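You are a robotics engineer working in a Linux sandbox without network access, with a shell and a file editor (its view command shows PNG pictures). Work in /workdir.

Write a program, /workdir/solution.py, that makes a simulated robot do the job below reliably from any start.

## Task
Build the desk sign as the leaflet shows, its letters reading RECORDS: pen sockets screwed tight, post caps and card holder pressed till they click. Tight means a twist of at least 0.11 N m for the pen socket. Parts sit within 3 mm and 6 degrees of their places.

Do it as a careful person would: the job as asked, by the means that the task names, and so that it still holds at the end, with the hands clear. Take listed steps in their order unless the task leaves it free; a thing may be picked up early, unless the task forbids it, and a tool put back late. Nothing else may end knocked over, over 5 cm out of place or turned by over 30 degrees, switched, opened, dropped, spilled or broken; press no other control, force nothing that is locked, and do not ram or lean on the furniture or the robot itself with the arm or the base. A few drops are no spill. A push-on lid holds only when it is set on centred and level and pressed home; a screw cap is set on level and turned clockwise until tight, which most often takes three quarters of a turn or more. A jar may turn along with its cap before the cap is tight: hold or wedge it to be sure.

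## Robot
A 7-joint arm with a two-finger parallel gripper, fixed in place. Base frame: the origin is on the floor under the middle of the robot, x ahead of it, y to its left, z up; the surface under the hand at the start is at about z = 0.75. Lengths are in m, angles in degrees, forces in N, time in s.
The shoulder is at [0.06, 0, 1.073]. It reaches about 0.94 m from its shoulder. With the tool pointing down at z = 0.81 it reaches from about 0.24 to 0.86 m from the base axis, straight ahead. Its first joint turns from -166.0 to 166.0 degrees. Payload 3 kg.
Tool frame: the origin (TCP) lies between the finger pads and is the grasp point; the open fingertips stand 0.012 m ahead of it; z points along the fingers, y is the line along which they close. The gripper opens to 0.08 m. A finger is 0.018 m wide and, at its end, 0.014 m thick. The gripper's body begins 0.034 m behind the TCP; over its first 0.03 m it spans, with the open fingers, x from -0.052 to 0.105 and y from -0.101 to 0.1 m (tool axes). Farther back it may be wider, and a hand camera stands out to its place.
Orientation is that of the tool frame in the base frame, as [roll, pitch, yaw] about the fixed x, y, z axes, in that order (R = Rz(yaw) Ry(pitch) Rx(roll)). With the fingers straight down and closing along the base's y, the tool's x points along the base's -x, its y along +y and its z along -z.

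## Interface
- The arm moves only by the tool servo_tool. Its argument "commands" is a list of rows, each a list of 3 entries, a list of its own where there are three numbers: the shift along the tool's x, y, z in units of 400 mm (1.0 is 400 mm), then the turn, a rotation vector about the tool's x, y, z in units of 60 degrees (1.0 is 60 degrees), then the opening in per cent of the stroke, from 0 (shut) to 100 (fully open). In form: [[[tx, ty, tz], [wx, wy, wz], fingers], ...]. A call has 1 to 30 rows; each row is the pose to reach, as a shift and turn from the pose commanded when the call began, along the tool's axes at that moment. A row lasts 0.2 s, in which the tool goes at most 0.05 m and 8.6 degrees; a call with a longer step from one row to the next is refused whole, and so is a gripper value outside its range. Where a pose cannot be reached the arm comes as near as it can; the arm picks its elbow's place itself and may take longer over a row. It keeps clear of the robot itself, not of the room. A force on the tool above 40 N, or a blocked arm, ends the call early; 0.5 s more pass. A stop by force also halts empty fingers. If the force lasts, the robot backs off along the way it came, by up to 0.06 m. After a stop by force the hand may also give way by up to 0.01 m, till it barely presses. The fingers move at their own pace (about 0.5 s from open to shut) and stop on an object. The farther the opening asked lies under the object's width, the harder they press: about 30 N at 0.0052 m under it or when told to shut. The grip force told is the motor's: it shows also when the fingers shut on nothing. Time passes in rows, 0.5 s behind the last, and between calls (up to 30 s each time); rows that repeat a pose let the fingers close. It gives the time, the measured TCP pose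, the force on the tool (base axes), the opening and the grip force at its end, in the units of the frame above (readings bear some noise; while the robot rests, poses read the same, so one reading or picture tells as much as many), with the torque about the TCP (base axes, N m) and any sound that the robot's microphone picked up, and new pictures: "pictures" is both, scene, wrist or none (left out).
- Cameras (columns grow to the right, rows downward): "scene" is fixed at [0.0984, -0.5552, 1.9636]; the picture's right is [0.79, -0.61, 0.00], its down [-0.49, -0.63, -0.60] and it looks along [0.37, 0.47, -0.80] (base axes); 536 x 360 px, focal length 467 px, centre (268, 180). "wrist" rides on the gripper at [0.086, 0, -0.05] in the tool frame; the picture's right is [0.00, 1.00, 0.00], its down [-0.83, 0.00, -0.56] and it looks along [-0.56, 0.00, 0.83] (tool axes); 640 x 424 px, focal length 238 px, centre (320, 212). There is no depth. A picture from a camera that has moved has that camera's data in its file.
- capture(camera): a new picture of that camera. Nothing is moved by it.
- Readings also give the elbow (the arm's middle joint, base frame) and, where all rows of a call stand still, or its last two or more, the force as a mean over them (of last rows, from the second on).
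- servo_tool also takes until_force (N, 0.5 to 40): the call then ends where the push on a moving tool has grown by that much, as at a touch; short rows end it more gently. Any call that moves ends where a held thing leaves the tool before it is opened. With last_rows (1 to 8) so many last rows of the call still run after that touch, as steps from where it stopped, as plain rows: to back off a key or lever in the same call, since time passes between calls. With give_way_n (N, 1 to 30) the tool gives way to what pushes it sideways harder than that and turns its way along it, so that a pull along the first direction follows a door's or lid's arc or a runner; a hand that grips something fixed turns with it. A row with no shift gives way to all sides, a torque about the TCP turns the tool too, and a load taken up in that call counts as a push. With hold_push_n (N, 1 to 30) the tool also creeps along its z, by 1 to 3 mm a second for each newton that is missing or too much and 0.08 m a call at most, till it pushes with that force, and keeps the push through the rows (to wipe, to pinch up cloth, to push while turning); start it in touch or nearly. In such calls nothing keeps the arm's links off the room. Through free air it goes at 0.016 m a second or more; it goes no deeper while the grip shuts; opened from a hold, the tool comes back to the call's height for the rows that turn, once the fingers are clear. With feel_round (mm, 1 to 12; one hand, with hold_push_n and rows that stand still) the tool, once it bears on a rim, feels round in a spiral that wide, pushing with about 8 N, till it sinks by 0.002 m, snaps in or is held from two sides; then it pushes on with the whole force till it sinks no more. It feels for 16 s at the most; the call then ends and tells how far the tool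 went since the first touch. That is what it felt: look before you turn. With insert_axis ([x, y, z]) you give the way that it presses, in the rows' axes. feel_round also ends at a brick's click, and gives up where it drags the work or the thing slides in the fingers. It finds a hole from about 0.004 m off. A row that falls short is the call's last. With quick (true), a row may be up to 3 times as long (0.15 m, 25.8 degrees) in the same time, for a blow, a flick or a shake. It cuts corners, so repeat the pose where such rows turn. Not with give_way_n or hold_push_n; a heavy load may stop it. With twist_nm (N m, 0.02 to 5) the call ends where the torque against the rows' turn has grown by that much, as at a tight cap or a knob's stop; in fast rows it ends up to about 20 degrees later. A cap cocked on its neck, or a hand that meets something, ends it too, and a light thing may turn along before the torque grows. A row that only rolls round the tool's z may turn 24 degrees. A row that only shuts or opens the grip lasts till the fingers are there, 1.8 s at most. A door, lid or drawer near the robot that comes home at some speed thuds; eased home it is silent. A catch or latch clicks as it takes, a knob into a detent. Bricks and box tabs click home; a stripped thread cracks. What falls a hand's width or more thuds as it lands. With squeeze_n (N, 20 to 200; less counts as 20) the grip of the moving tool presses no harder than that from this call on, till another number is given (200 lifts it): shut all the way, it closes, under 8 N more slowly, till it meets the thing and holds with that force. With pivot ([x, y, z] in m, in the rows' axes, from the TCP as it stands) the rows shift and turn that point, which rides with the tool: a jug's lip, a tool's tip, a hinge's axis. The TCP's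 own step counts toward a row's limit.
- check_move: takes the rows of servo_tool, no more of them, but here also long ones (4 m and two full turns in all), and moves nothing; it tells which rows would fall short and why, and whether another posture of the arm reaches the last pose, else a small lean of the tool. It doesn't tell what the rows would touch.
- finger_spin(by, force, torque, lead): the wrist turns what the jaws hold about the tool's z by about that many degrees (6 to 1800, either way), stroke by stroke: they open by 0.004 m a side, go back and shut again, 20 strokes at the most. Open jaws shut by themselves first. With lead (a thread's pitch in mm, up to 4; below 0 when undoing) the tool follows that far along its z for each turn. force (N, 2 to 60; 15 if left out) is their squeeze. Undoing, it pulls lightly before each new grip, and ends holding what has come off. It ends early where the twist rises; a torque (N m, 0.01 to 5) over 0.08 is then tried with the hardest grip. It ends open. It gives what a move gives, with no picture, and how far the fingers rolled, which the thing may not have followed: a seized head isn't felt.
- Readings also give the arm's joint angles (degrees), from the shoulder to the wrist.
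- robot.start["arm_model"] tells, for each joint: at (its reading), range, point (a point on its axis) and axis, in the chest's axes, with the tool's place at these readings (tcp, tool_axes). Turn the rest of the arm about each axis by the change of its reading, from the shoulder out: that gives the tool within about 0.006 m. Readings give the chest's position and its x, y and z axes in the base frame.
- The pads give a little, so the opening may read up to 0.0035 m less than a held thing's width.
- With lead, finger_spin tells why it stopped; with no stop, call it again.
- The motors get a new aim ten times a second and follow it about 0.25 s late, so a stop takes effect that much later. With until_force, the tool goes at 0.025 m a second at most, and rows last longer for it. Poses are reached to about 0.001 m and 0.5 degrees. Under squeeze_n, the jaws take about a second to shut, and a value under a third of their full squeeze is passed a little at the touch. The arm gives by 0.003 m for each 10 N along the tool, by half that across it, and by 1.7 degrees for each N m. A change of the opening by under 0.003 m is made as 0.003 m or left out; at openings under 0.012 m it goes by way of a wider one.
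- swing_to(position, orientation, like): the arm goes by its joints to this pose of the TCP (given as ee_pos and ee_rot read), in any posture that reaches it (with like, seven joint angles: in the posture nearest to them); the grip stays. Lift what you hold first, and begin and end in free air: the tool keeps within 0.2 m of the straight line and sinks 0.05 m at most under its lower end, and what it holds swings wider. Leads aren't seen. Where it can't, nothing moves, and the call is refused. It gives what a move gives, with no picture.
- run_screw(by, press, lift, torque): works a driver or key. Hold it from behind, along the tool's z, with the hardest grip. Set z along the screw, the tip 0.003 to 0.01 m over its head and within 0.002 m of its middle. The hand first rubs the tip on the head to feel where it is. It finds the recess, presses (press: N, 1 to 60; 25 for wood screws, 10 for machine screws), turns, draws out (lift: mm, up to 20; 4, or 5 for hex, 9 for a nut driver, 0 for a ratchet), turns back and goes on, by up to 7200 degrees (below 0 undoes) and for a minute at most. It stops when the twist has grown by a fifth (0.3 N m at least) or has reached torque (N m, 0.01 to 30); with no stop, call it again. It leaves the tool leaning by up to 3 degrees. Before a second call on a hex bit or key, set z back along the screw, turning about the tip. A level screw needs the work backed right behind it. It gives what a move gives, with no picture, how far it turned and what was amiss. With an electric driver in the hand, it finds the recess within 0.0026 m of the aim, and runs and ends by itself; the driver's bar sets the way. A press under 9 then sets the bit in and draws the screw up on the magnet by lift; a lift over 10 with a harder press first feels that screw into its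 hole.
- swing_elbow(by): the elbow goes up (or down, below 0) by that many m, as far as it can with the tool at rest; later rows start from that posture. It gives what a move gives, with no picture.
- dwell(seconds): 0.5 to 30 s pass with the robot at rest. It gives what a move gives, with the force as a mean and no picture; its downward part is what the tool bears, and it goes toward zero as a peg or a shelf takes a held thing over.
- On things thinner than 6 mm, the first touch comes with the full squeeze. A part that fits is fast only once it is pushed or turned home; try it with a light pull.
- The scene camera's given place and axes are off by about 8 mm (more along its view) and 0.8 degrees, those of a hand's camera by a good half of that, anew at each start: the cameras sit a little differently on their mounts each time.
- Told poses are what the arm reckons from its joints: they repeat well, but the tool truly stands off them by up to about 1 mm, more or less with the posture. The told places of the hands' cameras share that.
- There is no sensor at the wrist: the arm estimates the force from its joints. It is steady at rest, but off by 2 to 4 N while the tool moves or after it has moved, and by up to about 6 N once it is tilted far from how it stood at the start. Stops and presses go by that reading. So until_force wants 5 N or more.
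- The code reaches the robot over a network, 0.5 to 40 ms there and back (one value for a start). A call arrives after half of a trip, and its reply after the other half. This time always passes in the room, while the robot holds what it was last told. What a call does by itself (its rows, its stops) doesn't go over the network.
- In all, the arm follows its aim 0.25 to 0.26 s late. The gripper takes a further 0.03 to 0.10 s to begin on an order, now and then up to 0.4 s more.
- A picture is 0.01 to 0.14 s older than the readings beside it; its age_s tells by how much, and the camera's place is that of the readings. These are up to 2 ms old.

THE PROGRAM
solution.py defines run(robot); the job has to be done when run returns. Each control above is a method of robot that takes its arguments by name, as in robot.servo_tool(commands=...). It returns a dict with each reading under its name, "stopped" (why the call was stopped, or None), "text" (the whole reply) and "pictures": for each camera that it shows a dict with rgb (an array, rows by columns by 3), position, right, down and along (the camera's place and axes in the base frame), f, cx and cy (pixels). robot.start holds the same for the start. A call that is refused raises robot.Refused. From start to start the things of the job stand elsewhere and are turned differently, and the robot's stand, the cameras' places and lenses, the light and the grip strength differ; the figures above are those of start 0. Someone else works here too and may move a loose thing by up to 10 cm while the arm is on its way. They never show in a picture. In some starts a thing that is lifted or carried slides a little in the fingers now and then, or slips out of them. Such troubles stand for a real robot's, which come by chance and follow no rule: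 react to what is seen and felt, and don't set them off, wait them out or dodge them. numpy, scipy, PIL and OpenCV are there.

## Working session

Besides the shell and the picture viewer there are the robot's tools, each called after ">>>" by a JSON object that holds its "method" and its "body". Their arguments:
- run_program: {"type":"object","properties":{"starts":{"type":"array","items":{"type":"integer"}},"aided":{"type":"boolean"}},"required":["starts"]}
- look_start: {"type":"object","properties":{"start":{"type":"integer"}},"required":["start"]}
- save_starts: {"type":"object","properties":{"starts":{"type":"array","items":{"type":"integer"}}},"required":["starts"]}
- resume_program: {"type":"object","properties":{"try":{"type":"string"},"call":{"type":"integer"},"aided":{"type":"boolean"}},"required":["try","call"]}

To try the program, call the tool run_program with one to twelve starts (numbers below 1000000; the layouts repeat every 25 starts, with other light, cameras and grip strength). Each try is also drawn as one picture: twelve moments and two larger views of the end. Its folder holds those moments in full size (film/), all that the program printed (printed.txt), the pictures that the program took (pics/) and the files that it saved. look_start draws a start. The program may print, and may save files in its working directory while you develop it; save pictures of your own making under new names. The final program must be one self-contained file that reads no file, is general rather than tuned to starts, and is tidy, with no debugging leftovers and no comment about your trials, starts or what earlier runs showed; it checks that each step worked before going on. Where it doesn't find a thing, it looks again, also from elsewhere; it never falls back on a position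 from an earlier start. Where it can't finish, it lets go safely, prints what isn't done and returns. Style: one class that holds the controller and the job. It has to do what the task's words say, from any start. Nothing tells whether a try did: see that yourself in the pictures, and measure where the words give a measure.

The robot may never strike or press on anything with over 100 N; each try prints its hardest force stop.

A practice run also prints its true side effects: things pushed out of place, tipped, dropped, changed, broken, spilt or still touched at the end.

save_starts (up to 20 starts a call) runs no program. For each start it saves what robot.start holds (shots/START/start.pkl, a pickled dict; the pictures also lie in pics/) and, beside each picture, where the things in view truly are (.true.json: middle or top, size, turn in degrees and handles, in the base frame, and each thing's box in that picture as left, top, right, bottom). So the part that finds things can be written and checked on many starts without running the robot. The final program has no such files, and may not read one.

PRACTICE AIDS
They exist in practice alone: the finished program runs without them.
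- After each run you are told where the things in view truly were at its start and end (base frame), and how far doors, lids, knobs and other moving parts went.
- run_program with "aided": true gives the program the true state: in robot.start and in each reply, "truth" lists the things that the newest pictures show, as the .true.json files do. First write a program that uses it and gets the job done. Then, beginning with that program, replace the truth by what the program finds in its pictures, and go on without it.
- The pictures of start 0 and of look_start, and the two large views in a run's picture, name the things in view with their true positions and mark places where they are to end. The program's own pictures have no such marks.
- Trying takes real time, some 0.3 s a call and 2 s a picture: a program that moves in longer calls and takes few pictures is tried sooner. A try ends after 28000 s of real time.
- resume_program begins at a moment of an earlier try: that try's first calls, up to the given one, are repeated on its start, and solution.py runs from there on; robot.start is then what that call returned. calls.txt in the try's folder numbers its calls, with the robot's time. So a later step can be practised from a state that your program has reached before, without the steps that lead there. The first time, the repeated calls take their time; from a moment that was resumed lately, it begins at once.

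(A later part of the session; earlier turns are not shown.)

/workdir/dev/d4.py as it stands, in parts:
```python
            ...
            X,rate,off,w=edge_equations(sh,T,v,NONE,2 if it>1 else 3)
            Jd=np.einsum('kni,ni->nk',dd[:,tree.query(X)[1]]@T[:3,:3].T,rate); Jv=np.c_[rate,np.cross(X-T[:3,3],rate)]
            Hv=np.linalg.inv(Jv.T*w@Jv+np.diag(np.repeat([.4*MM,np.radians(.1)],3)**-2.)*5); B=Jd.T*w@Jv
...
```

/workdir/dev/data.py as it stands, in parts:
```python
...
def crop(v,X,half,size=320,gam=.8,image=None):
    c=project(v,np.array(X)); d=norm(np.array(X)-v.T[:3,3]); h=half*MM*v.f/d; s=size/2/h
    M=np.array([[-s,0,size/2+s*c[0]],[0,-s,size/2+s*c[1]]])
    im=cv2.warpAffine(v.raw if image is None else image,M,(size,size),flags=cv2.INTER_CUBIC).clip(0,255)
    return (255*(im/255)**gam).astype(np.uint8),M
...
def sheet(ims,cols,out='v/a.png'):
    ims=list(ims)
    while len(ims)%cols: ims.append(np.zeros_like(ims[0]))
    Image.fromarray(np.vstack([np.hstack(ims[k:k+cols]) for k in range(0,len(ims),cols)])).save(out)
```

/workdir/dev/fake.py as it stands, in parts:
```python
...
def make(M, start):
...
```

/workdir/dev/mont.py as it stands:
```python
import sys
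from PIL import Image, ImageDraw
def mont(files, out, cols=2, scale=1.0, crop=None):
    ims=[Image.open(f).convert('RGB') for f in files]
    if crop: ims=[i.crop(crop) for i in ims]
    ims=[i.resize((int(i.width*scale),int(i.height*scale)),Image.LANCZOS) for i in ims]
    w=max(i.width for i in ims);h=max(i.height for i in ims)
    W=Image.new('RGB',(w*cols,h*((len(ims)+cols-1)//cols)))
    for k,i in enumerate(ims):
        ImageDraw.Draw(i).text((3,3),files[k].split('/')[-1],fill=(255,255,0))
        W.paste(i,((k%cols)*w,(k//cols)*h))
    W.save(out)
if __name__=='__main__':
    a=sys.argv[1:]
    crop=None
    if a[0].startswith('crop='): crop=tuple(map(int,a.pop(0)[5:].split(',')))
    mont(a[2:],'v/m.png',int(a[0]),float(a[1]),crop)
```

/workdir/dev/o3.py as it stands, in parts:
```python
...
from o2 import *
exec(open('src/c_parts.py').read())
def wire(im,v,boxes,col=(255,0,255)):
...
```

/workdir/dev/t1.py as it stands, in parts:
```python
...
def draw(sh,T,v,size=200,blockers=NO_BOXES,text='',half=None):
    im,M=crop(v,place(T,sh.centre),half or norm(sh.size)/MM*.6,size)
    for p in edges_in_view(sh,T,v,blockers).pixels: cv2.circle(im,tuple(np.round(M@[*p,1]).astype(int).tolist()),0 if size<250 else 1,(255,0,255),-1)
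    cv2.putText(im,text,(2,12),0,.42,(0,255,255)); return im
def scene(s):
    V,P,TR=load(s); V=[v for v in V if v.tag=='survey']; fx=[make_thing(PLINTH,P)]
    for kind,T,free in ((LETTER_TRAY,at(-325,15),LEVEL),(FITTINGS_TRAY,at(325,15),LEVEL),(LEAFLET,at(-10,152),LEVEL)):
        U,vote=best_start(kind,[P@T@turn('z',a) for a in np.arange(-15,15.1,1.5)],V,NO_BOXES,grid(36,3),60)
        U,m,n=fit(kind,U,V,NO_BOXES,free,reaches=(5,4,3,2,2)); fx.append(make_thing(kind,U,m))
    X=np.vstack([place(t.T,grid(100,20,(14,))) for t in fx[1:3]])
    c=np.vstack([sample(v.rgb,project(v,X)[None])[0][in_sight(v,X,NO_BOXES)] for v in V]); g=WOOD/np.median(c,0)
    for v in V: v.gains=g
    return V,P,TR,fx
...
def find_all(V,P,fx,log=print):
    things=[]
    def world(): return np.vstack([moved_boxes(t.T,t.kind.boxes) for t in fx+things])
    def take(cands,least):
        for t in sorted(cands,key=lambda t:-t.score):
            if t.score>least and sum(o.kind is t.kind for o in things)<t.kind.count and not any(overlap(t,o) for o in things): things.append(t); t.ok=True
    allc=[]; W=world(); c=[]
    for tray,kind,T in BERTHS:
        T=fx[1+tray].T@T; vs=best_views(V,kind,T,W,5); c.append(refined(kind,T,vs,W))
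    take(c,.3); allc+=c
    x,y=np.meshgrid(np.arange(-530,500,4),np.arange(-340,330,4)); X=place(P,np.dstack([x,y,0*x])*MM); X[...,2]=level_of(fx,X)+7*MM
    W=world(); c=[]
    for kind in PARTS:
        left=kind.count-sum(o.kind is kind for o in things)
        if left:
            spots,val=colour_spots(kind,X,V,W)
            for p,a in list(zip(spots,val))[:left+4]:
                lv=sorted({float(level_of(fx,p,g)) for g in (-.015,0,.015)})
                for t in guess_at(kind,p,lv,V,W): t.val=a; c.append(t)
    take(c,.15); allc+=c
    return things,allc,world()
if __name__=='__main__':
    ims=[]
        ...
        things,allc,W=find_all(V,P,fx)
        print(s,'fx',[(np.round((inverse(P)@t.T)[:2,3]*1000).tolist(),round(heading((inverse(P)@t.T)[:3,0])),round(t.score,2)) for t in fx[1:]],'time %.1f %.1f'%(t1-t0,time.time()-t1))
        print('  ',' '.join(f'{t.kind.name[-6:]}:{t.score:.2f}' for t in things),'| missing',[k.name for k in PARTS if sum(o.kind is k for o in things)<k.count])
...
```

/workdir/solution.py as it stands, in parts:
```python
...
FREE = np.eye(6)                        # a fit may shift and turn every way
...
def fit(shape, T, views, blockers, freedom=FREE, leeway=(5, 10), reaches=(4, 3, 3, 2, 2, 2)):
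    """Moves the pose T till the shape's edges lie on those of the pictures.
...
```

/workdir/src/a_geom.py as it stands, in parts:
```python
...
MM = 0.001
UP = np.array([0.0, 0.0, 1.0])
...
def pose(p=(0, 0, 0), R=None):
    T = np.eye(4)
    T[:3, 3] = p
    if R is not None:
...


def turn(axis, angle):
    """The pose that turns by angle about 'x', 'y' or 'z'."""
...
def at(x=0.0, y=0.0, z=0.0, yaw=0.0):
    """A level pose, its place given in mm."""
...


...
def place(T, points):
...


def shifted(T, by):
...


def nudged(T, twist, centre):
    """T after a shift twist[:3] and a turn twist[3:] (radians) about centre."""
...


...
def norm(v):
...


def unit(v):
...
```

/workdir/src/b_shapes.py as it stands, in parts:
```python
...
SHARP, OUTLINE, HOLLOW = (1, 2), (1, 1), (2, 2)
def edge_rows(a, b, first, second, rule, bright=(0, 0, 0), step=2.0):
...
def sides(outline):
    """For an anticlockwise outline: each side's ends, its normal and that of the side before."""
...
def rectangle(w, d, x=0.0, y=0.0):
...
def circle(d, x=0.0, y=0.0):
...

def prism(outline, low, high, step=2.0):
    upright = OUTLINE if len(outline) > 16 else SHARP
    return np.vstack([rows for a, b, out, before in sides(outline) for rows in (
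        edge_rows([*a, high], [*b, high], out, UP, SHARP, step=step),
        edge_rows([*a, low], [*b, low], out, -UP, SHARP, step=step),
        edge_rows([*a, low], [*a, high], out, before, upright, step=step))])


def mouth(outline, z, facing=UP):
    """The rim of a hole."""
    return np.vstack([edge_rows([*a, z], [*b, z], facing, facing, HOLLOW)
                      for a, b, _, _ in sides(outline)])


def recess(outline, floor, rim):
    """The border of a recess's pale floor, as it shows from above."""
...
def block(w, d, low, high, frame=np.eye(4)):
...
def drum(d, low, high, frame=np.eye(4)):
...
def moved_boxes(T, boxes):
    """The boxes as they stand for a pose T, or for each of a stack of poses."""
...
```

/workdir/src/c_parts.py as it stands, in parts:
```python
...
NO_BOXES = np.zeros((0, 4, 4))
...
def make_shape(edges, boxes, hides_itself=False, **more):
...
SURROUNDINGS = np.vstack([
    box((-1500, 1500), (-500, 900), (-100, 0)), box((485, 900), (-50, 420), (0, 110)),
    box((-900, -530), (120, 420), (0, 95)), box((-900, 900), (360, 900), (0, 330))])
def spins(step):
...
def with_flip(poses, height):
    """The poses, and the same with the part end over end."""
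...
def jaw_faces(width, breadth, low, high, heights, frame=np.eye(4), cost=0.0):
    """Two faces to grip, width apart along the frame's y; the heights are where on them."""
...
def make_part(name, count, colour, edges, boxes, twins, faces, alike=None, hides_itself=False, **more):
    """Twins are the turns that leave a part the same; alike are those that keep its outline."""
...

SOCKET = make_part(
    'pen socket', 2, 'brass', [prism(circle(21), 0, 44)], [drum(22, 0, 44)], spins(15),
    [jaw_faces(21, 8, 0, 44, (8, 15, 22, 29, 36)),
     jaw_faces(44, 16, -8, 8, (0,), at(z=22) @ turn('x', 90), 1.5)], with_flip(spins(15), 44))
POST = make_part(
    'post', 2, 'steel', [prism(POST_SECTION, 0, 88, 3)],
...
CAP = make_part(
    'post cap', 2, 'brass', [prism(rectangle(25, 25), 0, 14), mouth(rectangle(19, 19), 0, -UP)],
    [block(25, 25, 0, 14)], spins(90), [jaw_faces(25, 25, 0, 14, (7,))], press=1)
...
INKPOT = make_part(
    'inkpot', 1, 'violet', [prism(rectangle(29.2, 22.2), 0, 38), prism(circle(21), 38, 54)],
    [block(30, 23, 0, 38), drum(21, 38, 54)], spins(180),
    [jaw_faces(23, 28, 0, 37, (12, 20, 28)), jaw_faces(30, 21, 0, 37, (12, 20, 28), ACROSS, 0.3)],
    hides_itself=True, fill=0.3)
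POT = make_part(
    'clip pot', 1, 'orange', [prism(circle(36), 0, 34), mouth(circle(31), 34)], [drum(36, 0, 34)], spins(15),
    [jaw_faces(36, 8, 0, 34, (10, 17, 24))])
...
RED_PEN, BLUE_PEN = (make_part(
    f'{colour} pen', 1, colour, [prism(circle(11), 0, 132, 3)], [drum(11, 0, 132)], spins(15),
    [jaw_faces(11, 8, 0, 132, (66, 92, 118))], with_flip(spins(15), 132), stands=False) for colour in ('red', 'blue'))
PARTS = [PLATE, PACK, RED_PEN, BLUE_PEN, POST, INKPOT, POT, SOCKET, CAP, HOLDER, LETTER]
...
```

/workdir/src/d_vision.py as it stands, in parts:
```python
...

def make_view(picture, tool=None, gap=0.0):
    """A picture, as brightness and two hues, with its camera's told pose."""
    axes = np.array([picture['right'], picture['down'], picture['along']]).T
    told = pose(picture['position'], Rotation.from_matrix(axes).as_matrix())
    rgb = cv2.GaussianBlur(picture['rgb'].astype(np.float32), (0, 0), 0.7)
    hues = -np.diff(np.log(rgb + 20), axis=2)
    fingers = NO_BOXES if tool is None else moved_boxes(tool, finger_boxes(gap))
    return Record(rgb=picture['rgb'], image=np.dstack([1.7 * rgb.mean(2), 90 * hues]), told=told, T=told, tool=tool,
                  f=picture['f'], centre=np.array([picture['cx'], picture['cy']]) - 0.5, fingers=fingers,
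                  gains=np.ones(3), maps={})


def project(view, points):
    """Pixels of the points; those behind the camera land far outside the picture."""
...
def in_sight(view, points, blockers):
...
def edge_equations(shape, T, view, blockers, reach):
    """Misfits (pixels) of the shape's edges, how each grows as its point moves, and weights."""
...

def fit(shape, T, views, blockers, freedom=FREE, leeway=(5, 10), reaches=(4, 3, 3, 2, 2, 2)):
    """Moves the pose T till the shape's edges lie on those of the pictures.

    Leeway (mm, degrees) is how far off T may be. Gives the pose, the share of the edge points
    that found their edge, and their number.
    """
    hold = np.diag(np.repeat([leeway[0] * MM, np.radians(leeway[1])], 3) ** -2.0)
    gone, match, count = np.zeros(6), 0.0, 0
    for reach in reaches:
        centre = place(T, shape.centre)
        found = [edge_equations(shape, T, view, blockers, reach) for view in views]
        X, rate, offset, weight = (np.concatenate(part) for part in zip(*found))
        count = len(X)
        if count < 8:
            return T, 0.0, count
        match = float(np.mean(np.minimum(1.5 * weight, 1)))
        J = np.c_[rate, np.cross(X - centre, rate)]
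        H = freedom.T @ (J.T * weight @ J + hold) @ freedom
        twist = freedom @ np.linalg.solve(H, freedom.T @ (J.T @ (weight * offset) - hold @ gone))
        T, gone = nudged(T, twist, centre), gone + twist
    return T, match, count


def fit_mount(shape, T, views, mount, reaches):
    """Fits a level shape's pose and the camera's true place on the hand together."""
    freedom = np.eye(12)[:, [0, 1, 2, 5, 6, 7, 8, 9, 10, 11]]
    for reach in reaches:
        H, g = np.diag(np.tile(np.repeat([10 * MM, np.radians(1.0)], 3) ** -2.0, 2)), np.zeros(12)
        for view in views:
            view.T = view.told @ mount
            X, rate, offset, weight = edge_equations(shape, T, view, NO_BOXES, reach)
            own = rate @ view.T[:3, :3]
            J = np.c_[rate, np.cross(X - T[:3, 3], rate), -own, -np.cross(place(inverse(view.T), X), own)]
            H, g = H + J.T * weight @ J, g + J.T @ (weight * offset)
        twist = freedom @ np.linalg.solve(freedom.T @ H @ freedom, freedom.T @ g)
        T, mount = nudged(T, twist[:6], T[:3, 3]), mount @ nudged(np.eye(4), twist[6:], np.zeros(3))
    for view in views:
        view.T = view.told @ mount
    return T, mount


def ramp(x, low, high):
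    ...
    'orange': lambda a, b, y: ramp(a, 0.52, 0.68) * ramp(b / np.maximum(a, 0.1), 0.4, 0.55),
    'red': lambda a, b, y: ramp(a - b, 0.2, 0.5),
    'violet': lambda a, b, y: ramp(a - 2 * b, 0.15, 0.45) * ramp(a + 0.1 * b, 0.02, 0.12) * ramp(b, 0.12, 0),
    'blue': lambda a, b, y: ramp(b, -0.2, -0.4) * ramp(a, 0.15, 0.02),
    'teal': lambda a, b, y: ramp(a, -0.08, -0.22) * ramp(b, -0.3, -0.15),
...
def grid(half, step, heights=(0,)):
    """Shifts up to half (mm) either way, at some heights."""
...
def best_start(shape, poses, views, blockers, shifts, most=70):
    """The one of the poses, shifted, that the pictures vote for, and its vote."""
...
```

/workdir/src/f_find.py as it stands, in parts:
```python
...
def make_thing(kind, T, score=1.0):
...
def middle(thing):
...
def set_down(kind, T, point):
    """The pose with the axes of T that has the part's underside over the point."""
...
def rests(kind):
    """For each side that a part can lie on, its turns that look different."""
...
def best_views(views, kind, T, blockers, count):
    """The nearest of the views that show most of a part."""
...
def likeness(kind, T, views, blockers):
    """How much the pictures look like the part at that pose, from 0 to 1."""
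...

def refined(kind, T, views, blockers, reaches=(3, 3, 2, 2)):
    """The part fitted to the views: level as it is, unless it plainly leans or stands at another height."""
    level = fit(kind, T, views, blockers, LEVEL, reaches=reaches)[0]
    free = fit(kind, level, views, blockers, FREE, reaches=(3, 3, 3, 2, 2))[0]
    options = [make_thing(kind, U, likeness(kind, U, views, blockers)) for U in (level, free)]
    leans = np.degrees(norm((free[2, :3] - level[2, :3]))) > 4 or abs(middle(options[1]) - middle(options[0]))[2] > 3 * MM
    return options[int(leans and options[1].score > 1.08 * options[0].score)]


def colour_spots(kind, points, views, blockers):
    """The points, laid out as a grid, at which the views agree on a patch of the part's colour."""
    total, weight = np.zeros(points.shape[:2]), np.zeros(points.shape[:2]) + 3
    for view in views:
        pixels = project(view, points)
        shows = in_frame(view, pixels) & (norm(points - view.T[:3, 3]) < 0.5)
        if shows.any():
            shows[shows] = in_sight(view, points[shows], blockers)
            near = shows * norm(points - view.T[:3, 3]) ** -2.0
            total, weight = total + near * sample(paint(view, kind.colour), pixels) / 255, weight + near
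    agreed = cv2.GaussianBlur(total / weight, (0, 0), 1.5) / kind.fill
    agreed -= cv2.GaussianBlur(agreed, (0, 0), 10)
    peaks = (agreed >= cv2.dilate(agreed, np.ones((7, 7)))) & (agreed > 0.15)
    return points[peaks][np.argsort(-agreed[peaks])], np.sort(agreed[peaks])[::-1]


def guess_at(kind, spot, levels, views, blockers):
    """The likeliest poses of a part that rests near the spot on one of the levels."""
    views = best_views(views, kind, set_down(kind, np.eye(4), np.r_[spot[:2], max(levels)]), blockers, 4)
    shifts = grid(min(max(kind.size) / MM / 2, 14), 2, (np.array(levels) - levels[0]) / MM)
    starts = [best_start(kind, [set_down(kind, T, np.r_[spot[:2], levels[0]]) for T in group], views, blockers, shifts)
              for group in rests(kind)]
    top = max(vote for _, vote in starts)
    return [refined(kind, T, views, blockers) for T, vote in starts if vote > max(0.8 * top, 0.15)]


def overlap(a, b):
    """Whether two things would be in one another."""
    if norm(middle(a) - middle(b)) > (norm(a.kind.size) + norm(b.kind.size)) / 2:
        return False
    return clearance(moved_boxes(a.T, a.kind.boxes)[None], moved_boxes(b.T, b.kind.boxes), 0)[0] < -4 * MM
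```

View /workdir/v/a.png

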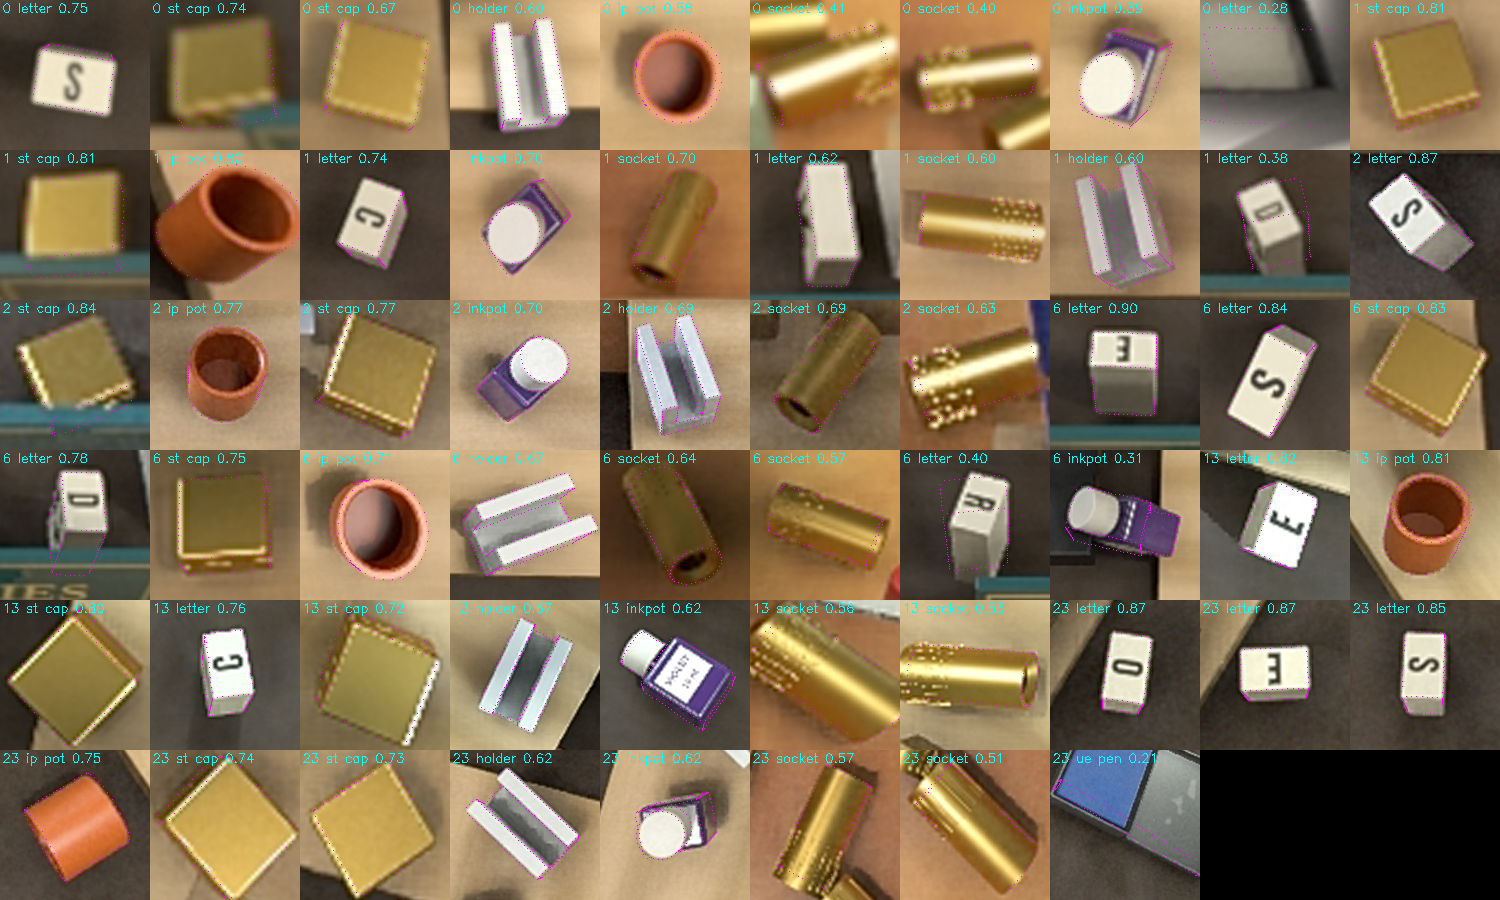

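```bash
cd /workdir; cat > dev/d8.py <<'E'
src=open('dev/t1.py').read(); exec(src[:src.index("if __name__")])
from scipy.spatial import cKDTree
def multidims(make,d,items,freedom=FREE):
    d=np.array(d,float)
    for reach in (4,3,3,2,2,2,2):
        sh=make(d); dd=[]
        for k in range(len(d)):
            for eps in (1e-4,-1e-4):
                e=d.copy(); e[k]+=eps; s2=make(e)
                if len(s2.edges)==len(sh.edges): dd.append((s2.edges[:,:3]-sh.edges[:,:3])/eps); break
        dd=np.array(dd); H=np.eye(len(d)); g=np.zeros(len(d))
        for it in items:
            T,V,W=it; T=it[0]=fit(sh,T,V,W,freedom,reaches=(reach,))[0]; tree=cKDTree(place(T,sh.edges[:,:3]))
            X,rate,off,w=(np.concatenate(p) for p in zip(*[edge_equations(sh,T,v,W,reach) for v in V]))
            Jd=np.einsum('kni,ni->nk',dd[:,tree.query(X)[1]]@T[:3,:3].T,rate); Jv=np.c_[rate,np.cross(X-T[:3,3],rate)]@freedom
            Hv=np.linalg.inv(Jv.T*w@Jv+np.eye(Jv.shape[1])*30); B=Jd.T*w@Jv
            H+=Jd.T*w@Jd-B@Hv@B.T; g+=Jd.T@(w*off)-B@Hv@(Jv.T@(w*off))
        d+=np.linalg.solve(H,g)
    return np.round(d,2)
items={k.name:[] for k in PARTS}; ims=[]
for s in (13,14,15,17,18,19,20,21):
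    V,P,TR,fx=scene(s); things,_,W=find_all(V,P,fx); W=np.vstack([moved_boxes(t.T,t.kind.boxes) for t in fx])
    for v in V: v.maps={}
    for t in things:
        if t.score>.45: items[t.kind.name].append([t.T,best_views(V,t.kind,t.T,W,4),W])
    X=place(fx[2].T,np.array([70,85,90])*MM); ims.append(crop(min(V,key=lambda v:norm(v.T[:3,3]-X-P[:3,1]*-.25-[0,0,.1])),X,80,370)[0])
S=lambda e:make_shape(e,[block(20,20,0,40)])
print('socket',multidims(lambda d:S([prism(circle(d[0]),22-d[1]/2,22+d[1]/2)]),[21,47],items['pen socket']),[round((place(T,SOCKET.centre)[2]-.75)*1000,1) for T,_,_ in items['pen socket']])
print('cap',multidims(lambda d:S([prism(rectangle(d[0],d[0]),0,d[1])]),[25,14],items['post cap']))
print('ink',multidims(lambda d:make_shape([prism(rectangle(d[0],d[1]),0,d[2]),prism(circle(d[3]),d[2],d[4])],[INKPOT.boxes],True),[29,22,38,21,54],items['inkpot']))
print('pot',multidims(lambda d:S([prism(circle(d[0]),0,d[1]),mouth(circle(d[2]),d[1])]),[36,34,31],items['clip pot']))
print('letter',multidims(lambda d:S([prism(rectangle(d[0],d[1]),0,d[2])]),[26,16,44],items['letter']))
sheet(ims,4)
E
python3 dev/d8.py
```

```text
socket [22.29 48.02] [np.float64(12.3), np.float64(26.4), np.float64(24.6), np.float64(24.7), np.float64(11.1), np.float64(10.9), np.float64(10.7), np.float64(10.7), np.float64(24.6), np.float64(11.4), np.float64(25.1), np.float64(11.6), np.float64(11.2), np.float64(11.8), np.float64(10.1), np.float64(10.6)]
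cap [25.14 14.2 ]
ink [28.83 22.51 36.07 20.83 52.53]
pot [35.45 33.79 29.92]
letter [25.74 15.89 43.68]
```

View /workdir/v/a.png

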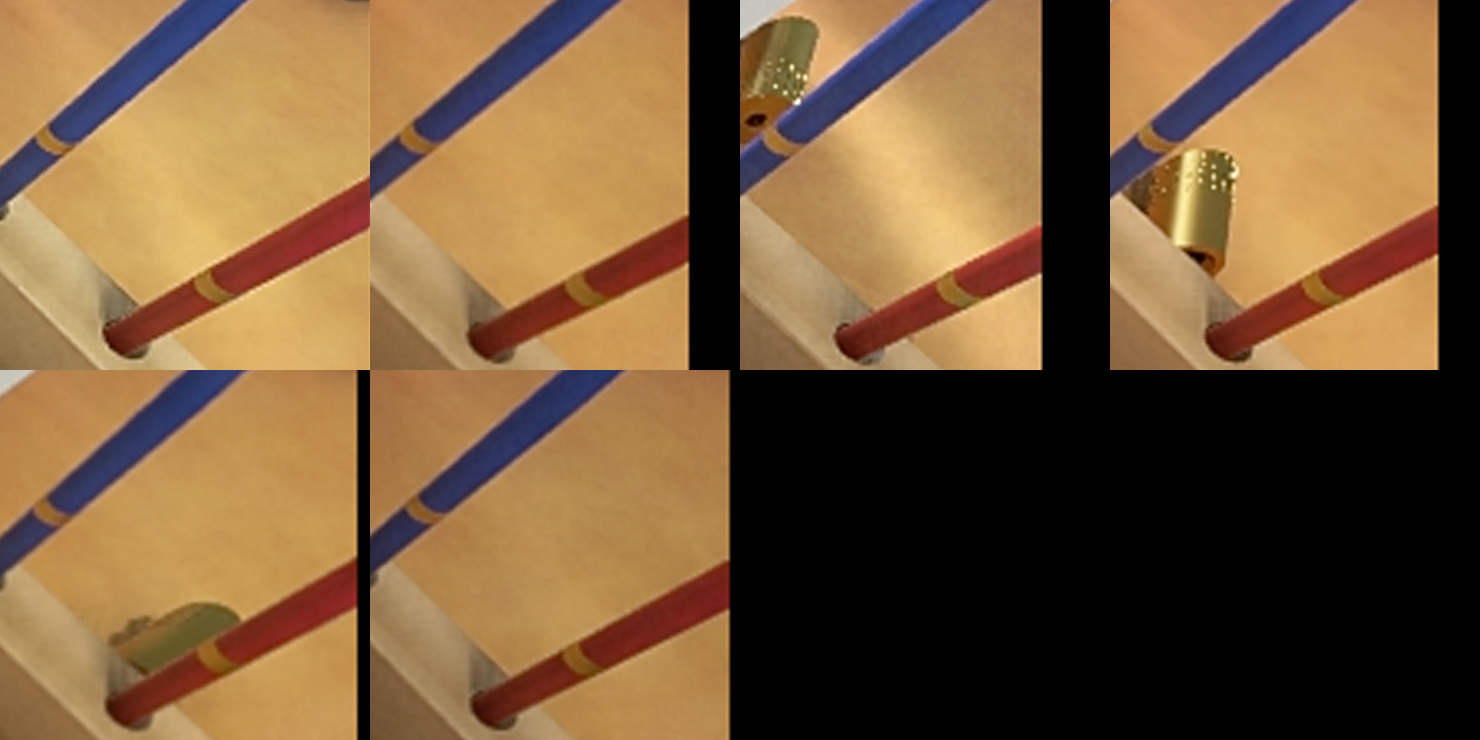

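```bash
cd /workdir; cat > dev/d9.py <<'E'
src=open('dev/t1.py').read(); exec(src[:src.index("if __name__")])
ims=[]
for s in (3,8,11,19):
    V,P,TR,fx=scene(s)
    for t in TR:
        if 'pen' in t['name'] and 'desk' in t['name']:
            C=np.array(t['centre']); vs=[v for v in V if in_sight(v,C+np.array([[0,0,.075],[0,0,-.04]]),NO_BOXES).all()]
            vs=sorted(vs,key=lambda v:-norm(np.diff(project(v,C+np.array([[0,0,.066],[0,0,-.04]])),axis=0))[0])[:2]
            for v in vs:
                e=unit(np.cross(UP,(C-v.T[:3,3]))); x,z=np.meshgrid(np.arange(-15,15,1/3),np.arange(80,-45,-1/6))
                im=cv2.remap(v.raw,project(v,C+(x[...,None]*e+z[...,None]*UP)*MM).astype(np.float32),None,cv2.INTER_CUBIC)
                for h in range(30,141,10):
                    r=int((80-(h-66))*6); im[r,:8]=255; cv2.putText(im,str(h),(0,r-2),0,.3,(255,255,255))
                im[::6,45-16]=255; im[::6,45+17]=255
                ims.append(im)
sheet(ims,16)
E
python3 dev/d9.py
```

```text
(no output)
```

View /workdir/v/a.png

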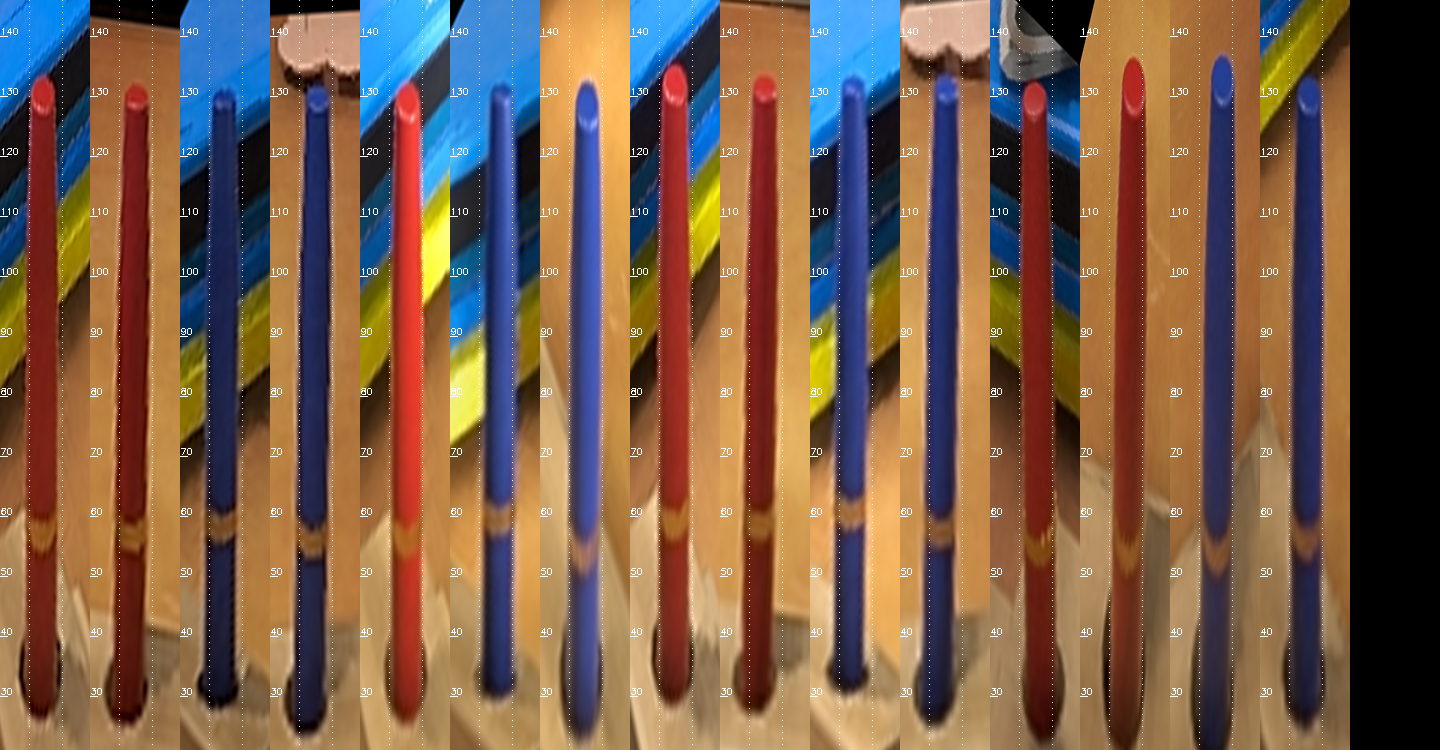

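```bash
cd /workdir; python3 - <<'E'
import re
s=open('src/b_shapes.py').read()
a=s.index('def prism'); b=s.index('def mouth')
s=s[:a]+'''def prism(outline, low, high, step=2.0):
    upright = OUTLINE if len(outline) > 16 else SHARP
    return np.vstack([rows for a, b, out, before in sides(outline) for rows in (
        edge_rows([*a, high], [*b, high], out, UP, SHARP, step=step),
        edge_rows([*a, low], [*b, low], out, -UP, SHARP, step=step),
        edge_rows([*a, low], [*a, high], out, before, upright, step=step))])


def barrel(lower, upper, low, high):
    """The outline of a round stretch that goes from the lower diameter to the upper."""
    return np.vstack([edge_rows([*a * lower, low], [*a * upper, high], out, before, OUTLINE, step=3)
                      for a, _, out, before in sides(circle(1))])


'''+s[b:]
open('src/b_shapes.py','w').write(s)
s=open('src/c_parts.py').read()
a=s.index('SOCKET = '); b=s.index('POST = ')
s=s[:a]+'''SOCKET = make_part(
    'pen socket', 2, 'brass', [prism(circle(22), 0, 48)], [drum(22, 0, 48)], spins(15),
    [jaw_faces(22, 8, 0, 48, (8, 16, 24, 32, 40)),
     jaw_faces(48, 16, -8, 8, (0,), at(z=24) @ turn('x', 90), 1.5)], with_flip(spins(15), 48))
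'''+s[b:]
s=s.replace("[prism(rectangle(29.2, 22.2), 0, 38), prism(circle(21), 38, 54)]","[prism(rectangle(29, 22.3), 0, 37), prism(circle(21), 37, 53.5)]")
s=s.replace("[prism(circle(36), 0, 34), mouth(circle(31), 34)]","[prism(circle(35.7), 0, 34), mouth(circle(30.2), 34)]")
s=s.replace("colour, [prism(circle(11), 0, 132, 3)], [drum(11, 0, 132)], spins(15),\n    [jaw_faces(11, 8, 0, 132, (66, 92, 118))]","colour, [barrel(10, 10, 16, 100), barrel(10, 7.4, 100, 131), mouth(circle(7), 131.5)],\n    [drum(10, 0, 132)], spins(15), [jaw_faces(10, 8, 0, 132, (66, 92, 112))]")
open('src/c_parts.py','w').write(s)
s=open('src/d_vision.py').read()
a=s.index('FREE = '); b=s.index('def make_view')
s=s[:a]+'''# How far a fit may go from where it starts: shifts (mm) and turns (degrees), by x, y and z.
FREE, LEVEL = (5, 5, 5, 10, 10, 10), (5, 5, 0.4, 0.01, 0.01, 10)


'''+s[b:]
a=s.index('def fit('); b=s.index('def fit_mount')
s=s[:a]+'''def fit(shape, T, views, blockers, leeway, reaches=(4, 3, 3, 2, 2, 2), axes=np.eye(3)):
    """Moves the pose T till the shape's edges lie on those of the pictures.

    Gives the pose, and the share of the edge points that found their edge.
    """
    hold = np.kron(np.eye(2), axes) / (np.array(leeway) * np.repeat([MM, np.radians(1)], 3))
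    hold, gone, match = hold @ hold.T, np.zeros(6), 0.0
    for reach in reaches:
        centre = place(T, shape.centre)
        found = [edge_equations(shape, T, view, blockers, reach) for view in views]
        if sum(len(X) for X, _, _, _ in found) < 8:
            return T, 0.0
        X, rate, offset, weight = (np.concatenate(part) for part in zip(*found))
        J = np.c_[rate, np.cross(X - centre, rate)]
        twist = np.linalg.solve(J.T * weight @ J + hold, J.T @ (weight * offset) - hold @ gone)
        T, gone, match = nudged(T, twist, centre), gone + twist, np.mean(np.minimum(1.5 * weight, 1))
    return T, match


'''+s[b:]
s=s.replace("ramp(a - b, 0.2, 0.5),","ramp(a - b, 0.2, 0.5) * ramp(b, -0.15, -0.03),")
s=s.replace("ramp(b, -0.2, -0.4) * ramp(a, 0.15, 0.02)","ramp(b, -0.15, -0.35) * ramp(a, 0.25, 0.1)")
open('src/d_vision.py','w').write(s)
s=open('src/f_find.py').read()
a=s.index('def refined'); b=s.index('def colour_spots')
s=s[:a]+'''def refined(kind, T, views, blockers):
    """The part fitted to the views: leaning as it does in T, unless it plainly doesn't."""
    level = fit(kind, T, views, blockers, LEVEL, (3, 3, 2, 2))[0]
    free = fit(kind, level, views, blockers, FREE, (3, 3, 3, 2, 2))[0]
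    level, free = (make_thing(kind, U, likeness(kind, U, views, blockers)) for U in (level, free))
    return free if free.score > 1.15 * level.score else level


'''+s[b:]
a=s.index('def guess_at'); b=s.index('def overlap')
s=s[:a]+'''def guess_at(kind, spot, levels, views, blockers):
    """The likeliest poses of a part that rests near the spot on one of the levels."""
    views = best_views(views, kind, set_down(kind, np.eye(4), np.r_[spot[:2], max(levels)]), blockers, 4)
    shifts = grid(min(max(kind.size) / MM / 2, 20), 2, (np.array(levels) - levels[0]) / MM)
    starts = [best_start(kind, [set_down(kind, T, np.r_[spot[:2], levels[0]]) for T in group], views, blockers, shifts)
              for group in rests(kind)]
    top = max(vote for _, vote in starts)
    return [refined(kind, T, views, blockers) for T, vote in starts if vote > max(0.8 * top, 0.15)]


def guess_leaning(kind, centre, views, blockers):
    """The likeliest poses of a part that has its middle near the centre and may lean any way."""
    views = best_views(views, kind, pose(centre - kind.centre), blockers, 3)
    starts, shifts = [], grid(12, 3, range(-12, 13, 3))
    for group, lean in itertools.product(rests(kind), (20, 40)):
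        turns = [way @ turn('x', lean) @ way.T @ T for T in group[::2] for way in spins(45)]
        poses = [shifted(T, centre - place(T, kind.centre)) for T in turns]
        starts.append(best_start(kind, poses, views, blockers, shifts, 40))
    starts.sort(key=lambda start: -start[1])
    return [refined(kind, fit(kind, T, views, blockers, FREE, (6, 5, 4, 4))[0], views, blockers) for T, _ in starts[:4]]


'''+s[b:]
open('src/f_find.py','w').write(s)
s=open('dev/t1.py').read()
s=s.replace("U,m,n=fit(kind,U,V,NO_BOXES,free,reaches=(5,4,3,2,2))","U,m=fit(kind,U,V,NO_BOXES,free,(5,4,3,2,2))")
s=s.replace("def world(): return np.vstack([","def world(): return np.vstack([moved_boxes(P,SURROUNDINGS[1:])]+[")
s=s.replace("    take(c,.15); allc+=c\n","""    take(c,.45); allc+=c; W=world()
    for kind in PARTS:
        if kind.count-sum(o.kind is kind for o in things):
            for t in sorted([t for t in c if t.kind is kind and not any(overlap(t,o) for o in things)],key=lambda t:-t.score)[:2]:
                c2=guess_leaning(kind,middle(t),V,W)
                for u in c2: u.val=0
                log('leaning',kind.name,round(t.score,2),[round(u.score,2) for u in c2]); take(c2,.45); allc+=c2
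""")
a=s.index("        print(s,'fx'")
s=s[:a]+'''        msg=[]
        for t in TR:
            if t['name']=='sign plinth': continue
            o=min(things,key=lambda o:norm(middle(o)-t['centre'])); e=(middle(o)-t['centre'])/MM
            if norm(e)>4: msg.append((t['name'],np.round(e).tolist()))
        rej=[t for t in sorted(allc,key=lambda t:-t.score) if not hasattr(t,'ok') and t.score>.3 and not any(overlap(t,o) for o in things)]
        print(s,'t %.0f'%(time.time()-t0),'low',' '.join(f'{t.kind.name[-6:]}:{t.score:.2f}' for t in things if t.score<.55),'| missing',[k.name for k in PARTS if sum(o.kind is k for o in things)<k.count],msg,'| rej',' '.join(f'{t.kind.name[-6:]}:{t.score:.2f}' for t in rej),flush=True)
        for t in [t for t in things if t.score<.5 or .1<abs(t.T[2,2])<.995]+[t for t in rej if t.score>.38]:
            ims.append(draw(t.kind,t.T,best_views(V,t.kind,t.T,W[:8],1)[0],150,text=f'{s} {t.kind.name[-6:]} {t.score:.2f}'+('' if hasattr(t,'ok') else ' X')))
    sheet(ims,10,f'v/t{sys.argv[1]}.png')
'''
open('dev/t1.py','w').write(s)
E
export OMP_NUM_THREADS=1 OPENBLAS_NUM_THREADS=1; (python3 dev/t1.py 0 1 2 3 4 5 6 7 8 9 10 > v/o1.txt 2>&1 &  python3 dev/t1.py 11 13 14 15 17 18 19 20 21 23 24 > v/o2.txt 2>&1; wait); cat v/o1.txt v/o2.txt; python3 dev/mont.py 1 1 v/t0.png v/t11.png
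```

```text
leaning inkpot 0.43 [np.float64(0.37), np.float64(0.25), np.float64(0.2), np.float64(0.19)]
leaning inkpot 0.18 [np.float64(0.2), np.float64(0.18), np.float64(0.18), np.float64(0.2)]
0 t 15 low ue pen:0.55 socket:0.50 socket:0.46 | missing ['inkpot'] [('violet inkpot', [37.0, 66.0, -12.0])] | rej inkpot:0.43 inkpot:0.37
1 t 10 low  plate:0.51 | missing [] [] | rej 
2 t 10 low letter:0.55 | missing [] [] | rej 
3 t 10 low  | missing [] [] | rej 
4 t 11 low letter:0.54 letter:0.51 letter:0.50 post:0.47 letter:0.47 post:0.44  plate:0.36 socket:0.54 | missing [] [] | rej inkpot:0.31 inkpot:0.30
5 t 9 low post:0.53 letter:0.53 post:0.43 | missing [] [] | rej letter:0.54 letter:0.31
leaning inkpot 0.33 [np.float64(0.59), np.float64(0.55), np.float64(0.47), np.float64(0.36)]
leaning inkpot 0.32 [np.float64(0.41), np.float64(0.49), np.float64(0.4), np.float64(0.38)]
6 t 14 low post:0.54 | missing [] [('violet inkpot', [-0.0, -13.0, -13.0])] | rej 
leaning letter 0.3 [np.float64(0.5), np.float64(0.43), np.float64(0.48), np.float64(0.5)]
leaning letter 0.24 [np.float64(0.41), np.float64(0.52), np.float64(0.31), np.float64(0.18)]
7 t 13 low letter:0.54 post:0.49 letter:0.48  plate:0.45 socket:0.54 letter:0.52 | missing [] [('letter block', [72.0, 18.0, 7.0])] | rej 
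8 t 11 low post:0.54  plate:0.51 | missing [] [] | rej inkpot:0.32
9 t 11 low post:0.53  plate:0.53 post:0.46 holder:0.51 socket:0.50 | missing [] [] | rej holder:0.31
leaning pen socket 0.21 [np.float64(0.36), np.float64(0.34), np.float64(0.15), np.float64(0.17)]
leaning letter 0.3 [np.float64(0.6), np.float64(0.54), np.float64(0.34), np.float64(0.43)]
leaning letter 0.26 [np.float64(0.31), np.float64(0.58), np.float64(0.39), np.float64(0.35)]
10 t 12 low post:0.49 post:0.39 letter:0.39 inkpot:0.53 socket:0.53 | missing ['pen socket', 'letter'] [('letter block', [-92.0, 4.0, 30.0]), ('letter block', [-40.0, -19.0, 16.0]), ('red desk pen', [4.0, -0.0, -0.0])] | rej socket:0.36 socket:0.34
11 t 12 low  plate:0.52 post:0.51 | missing [] [] | rej inkpot:0.32 letter:0.31
13 t 12 low  | missing [] [] | rej 
14 t 12 low  plate:0.40 | missing [] [] | rej 
15 t 11 low  | missing [] [] | rej 
17 t 12 low  plate:0.54 | missing [] [] | rej 
18 t 12 low  plate:0.37 | missing [] [] | rej 
19 t 11 low  plate:0.43 | missing [] [] | rej inkpot:0.33
20 t 10 low  | missing [] [] | rej letter:0.43 letter:0.32
leaning post cap 0.42 [np.float64(0.29), np.float64(0.21), np.float64(0.2), np.float64(0.18)]
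leaning post cap 0.35 [np.float64(0.29), np.float64(0.23), np.float64(0.21), np.float64(0.31)]
21 t 13 low post:0.40 ue pen:0.38  plate:0.35 | missing ['post cap'] [('post cap', [-60.0, 28.0, -1.0])] | rej st cap:0.42 st cap:0.35 st cap:0.31
23 t 11 low post:0.43  plate:0.34 | missing [] [] | rej letter:0.40
24 t 11 low post:0.39 | missing [] [] | rej 
```

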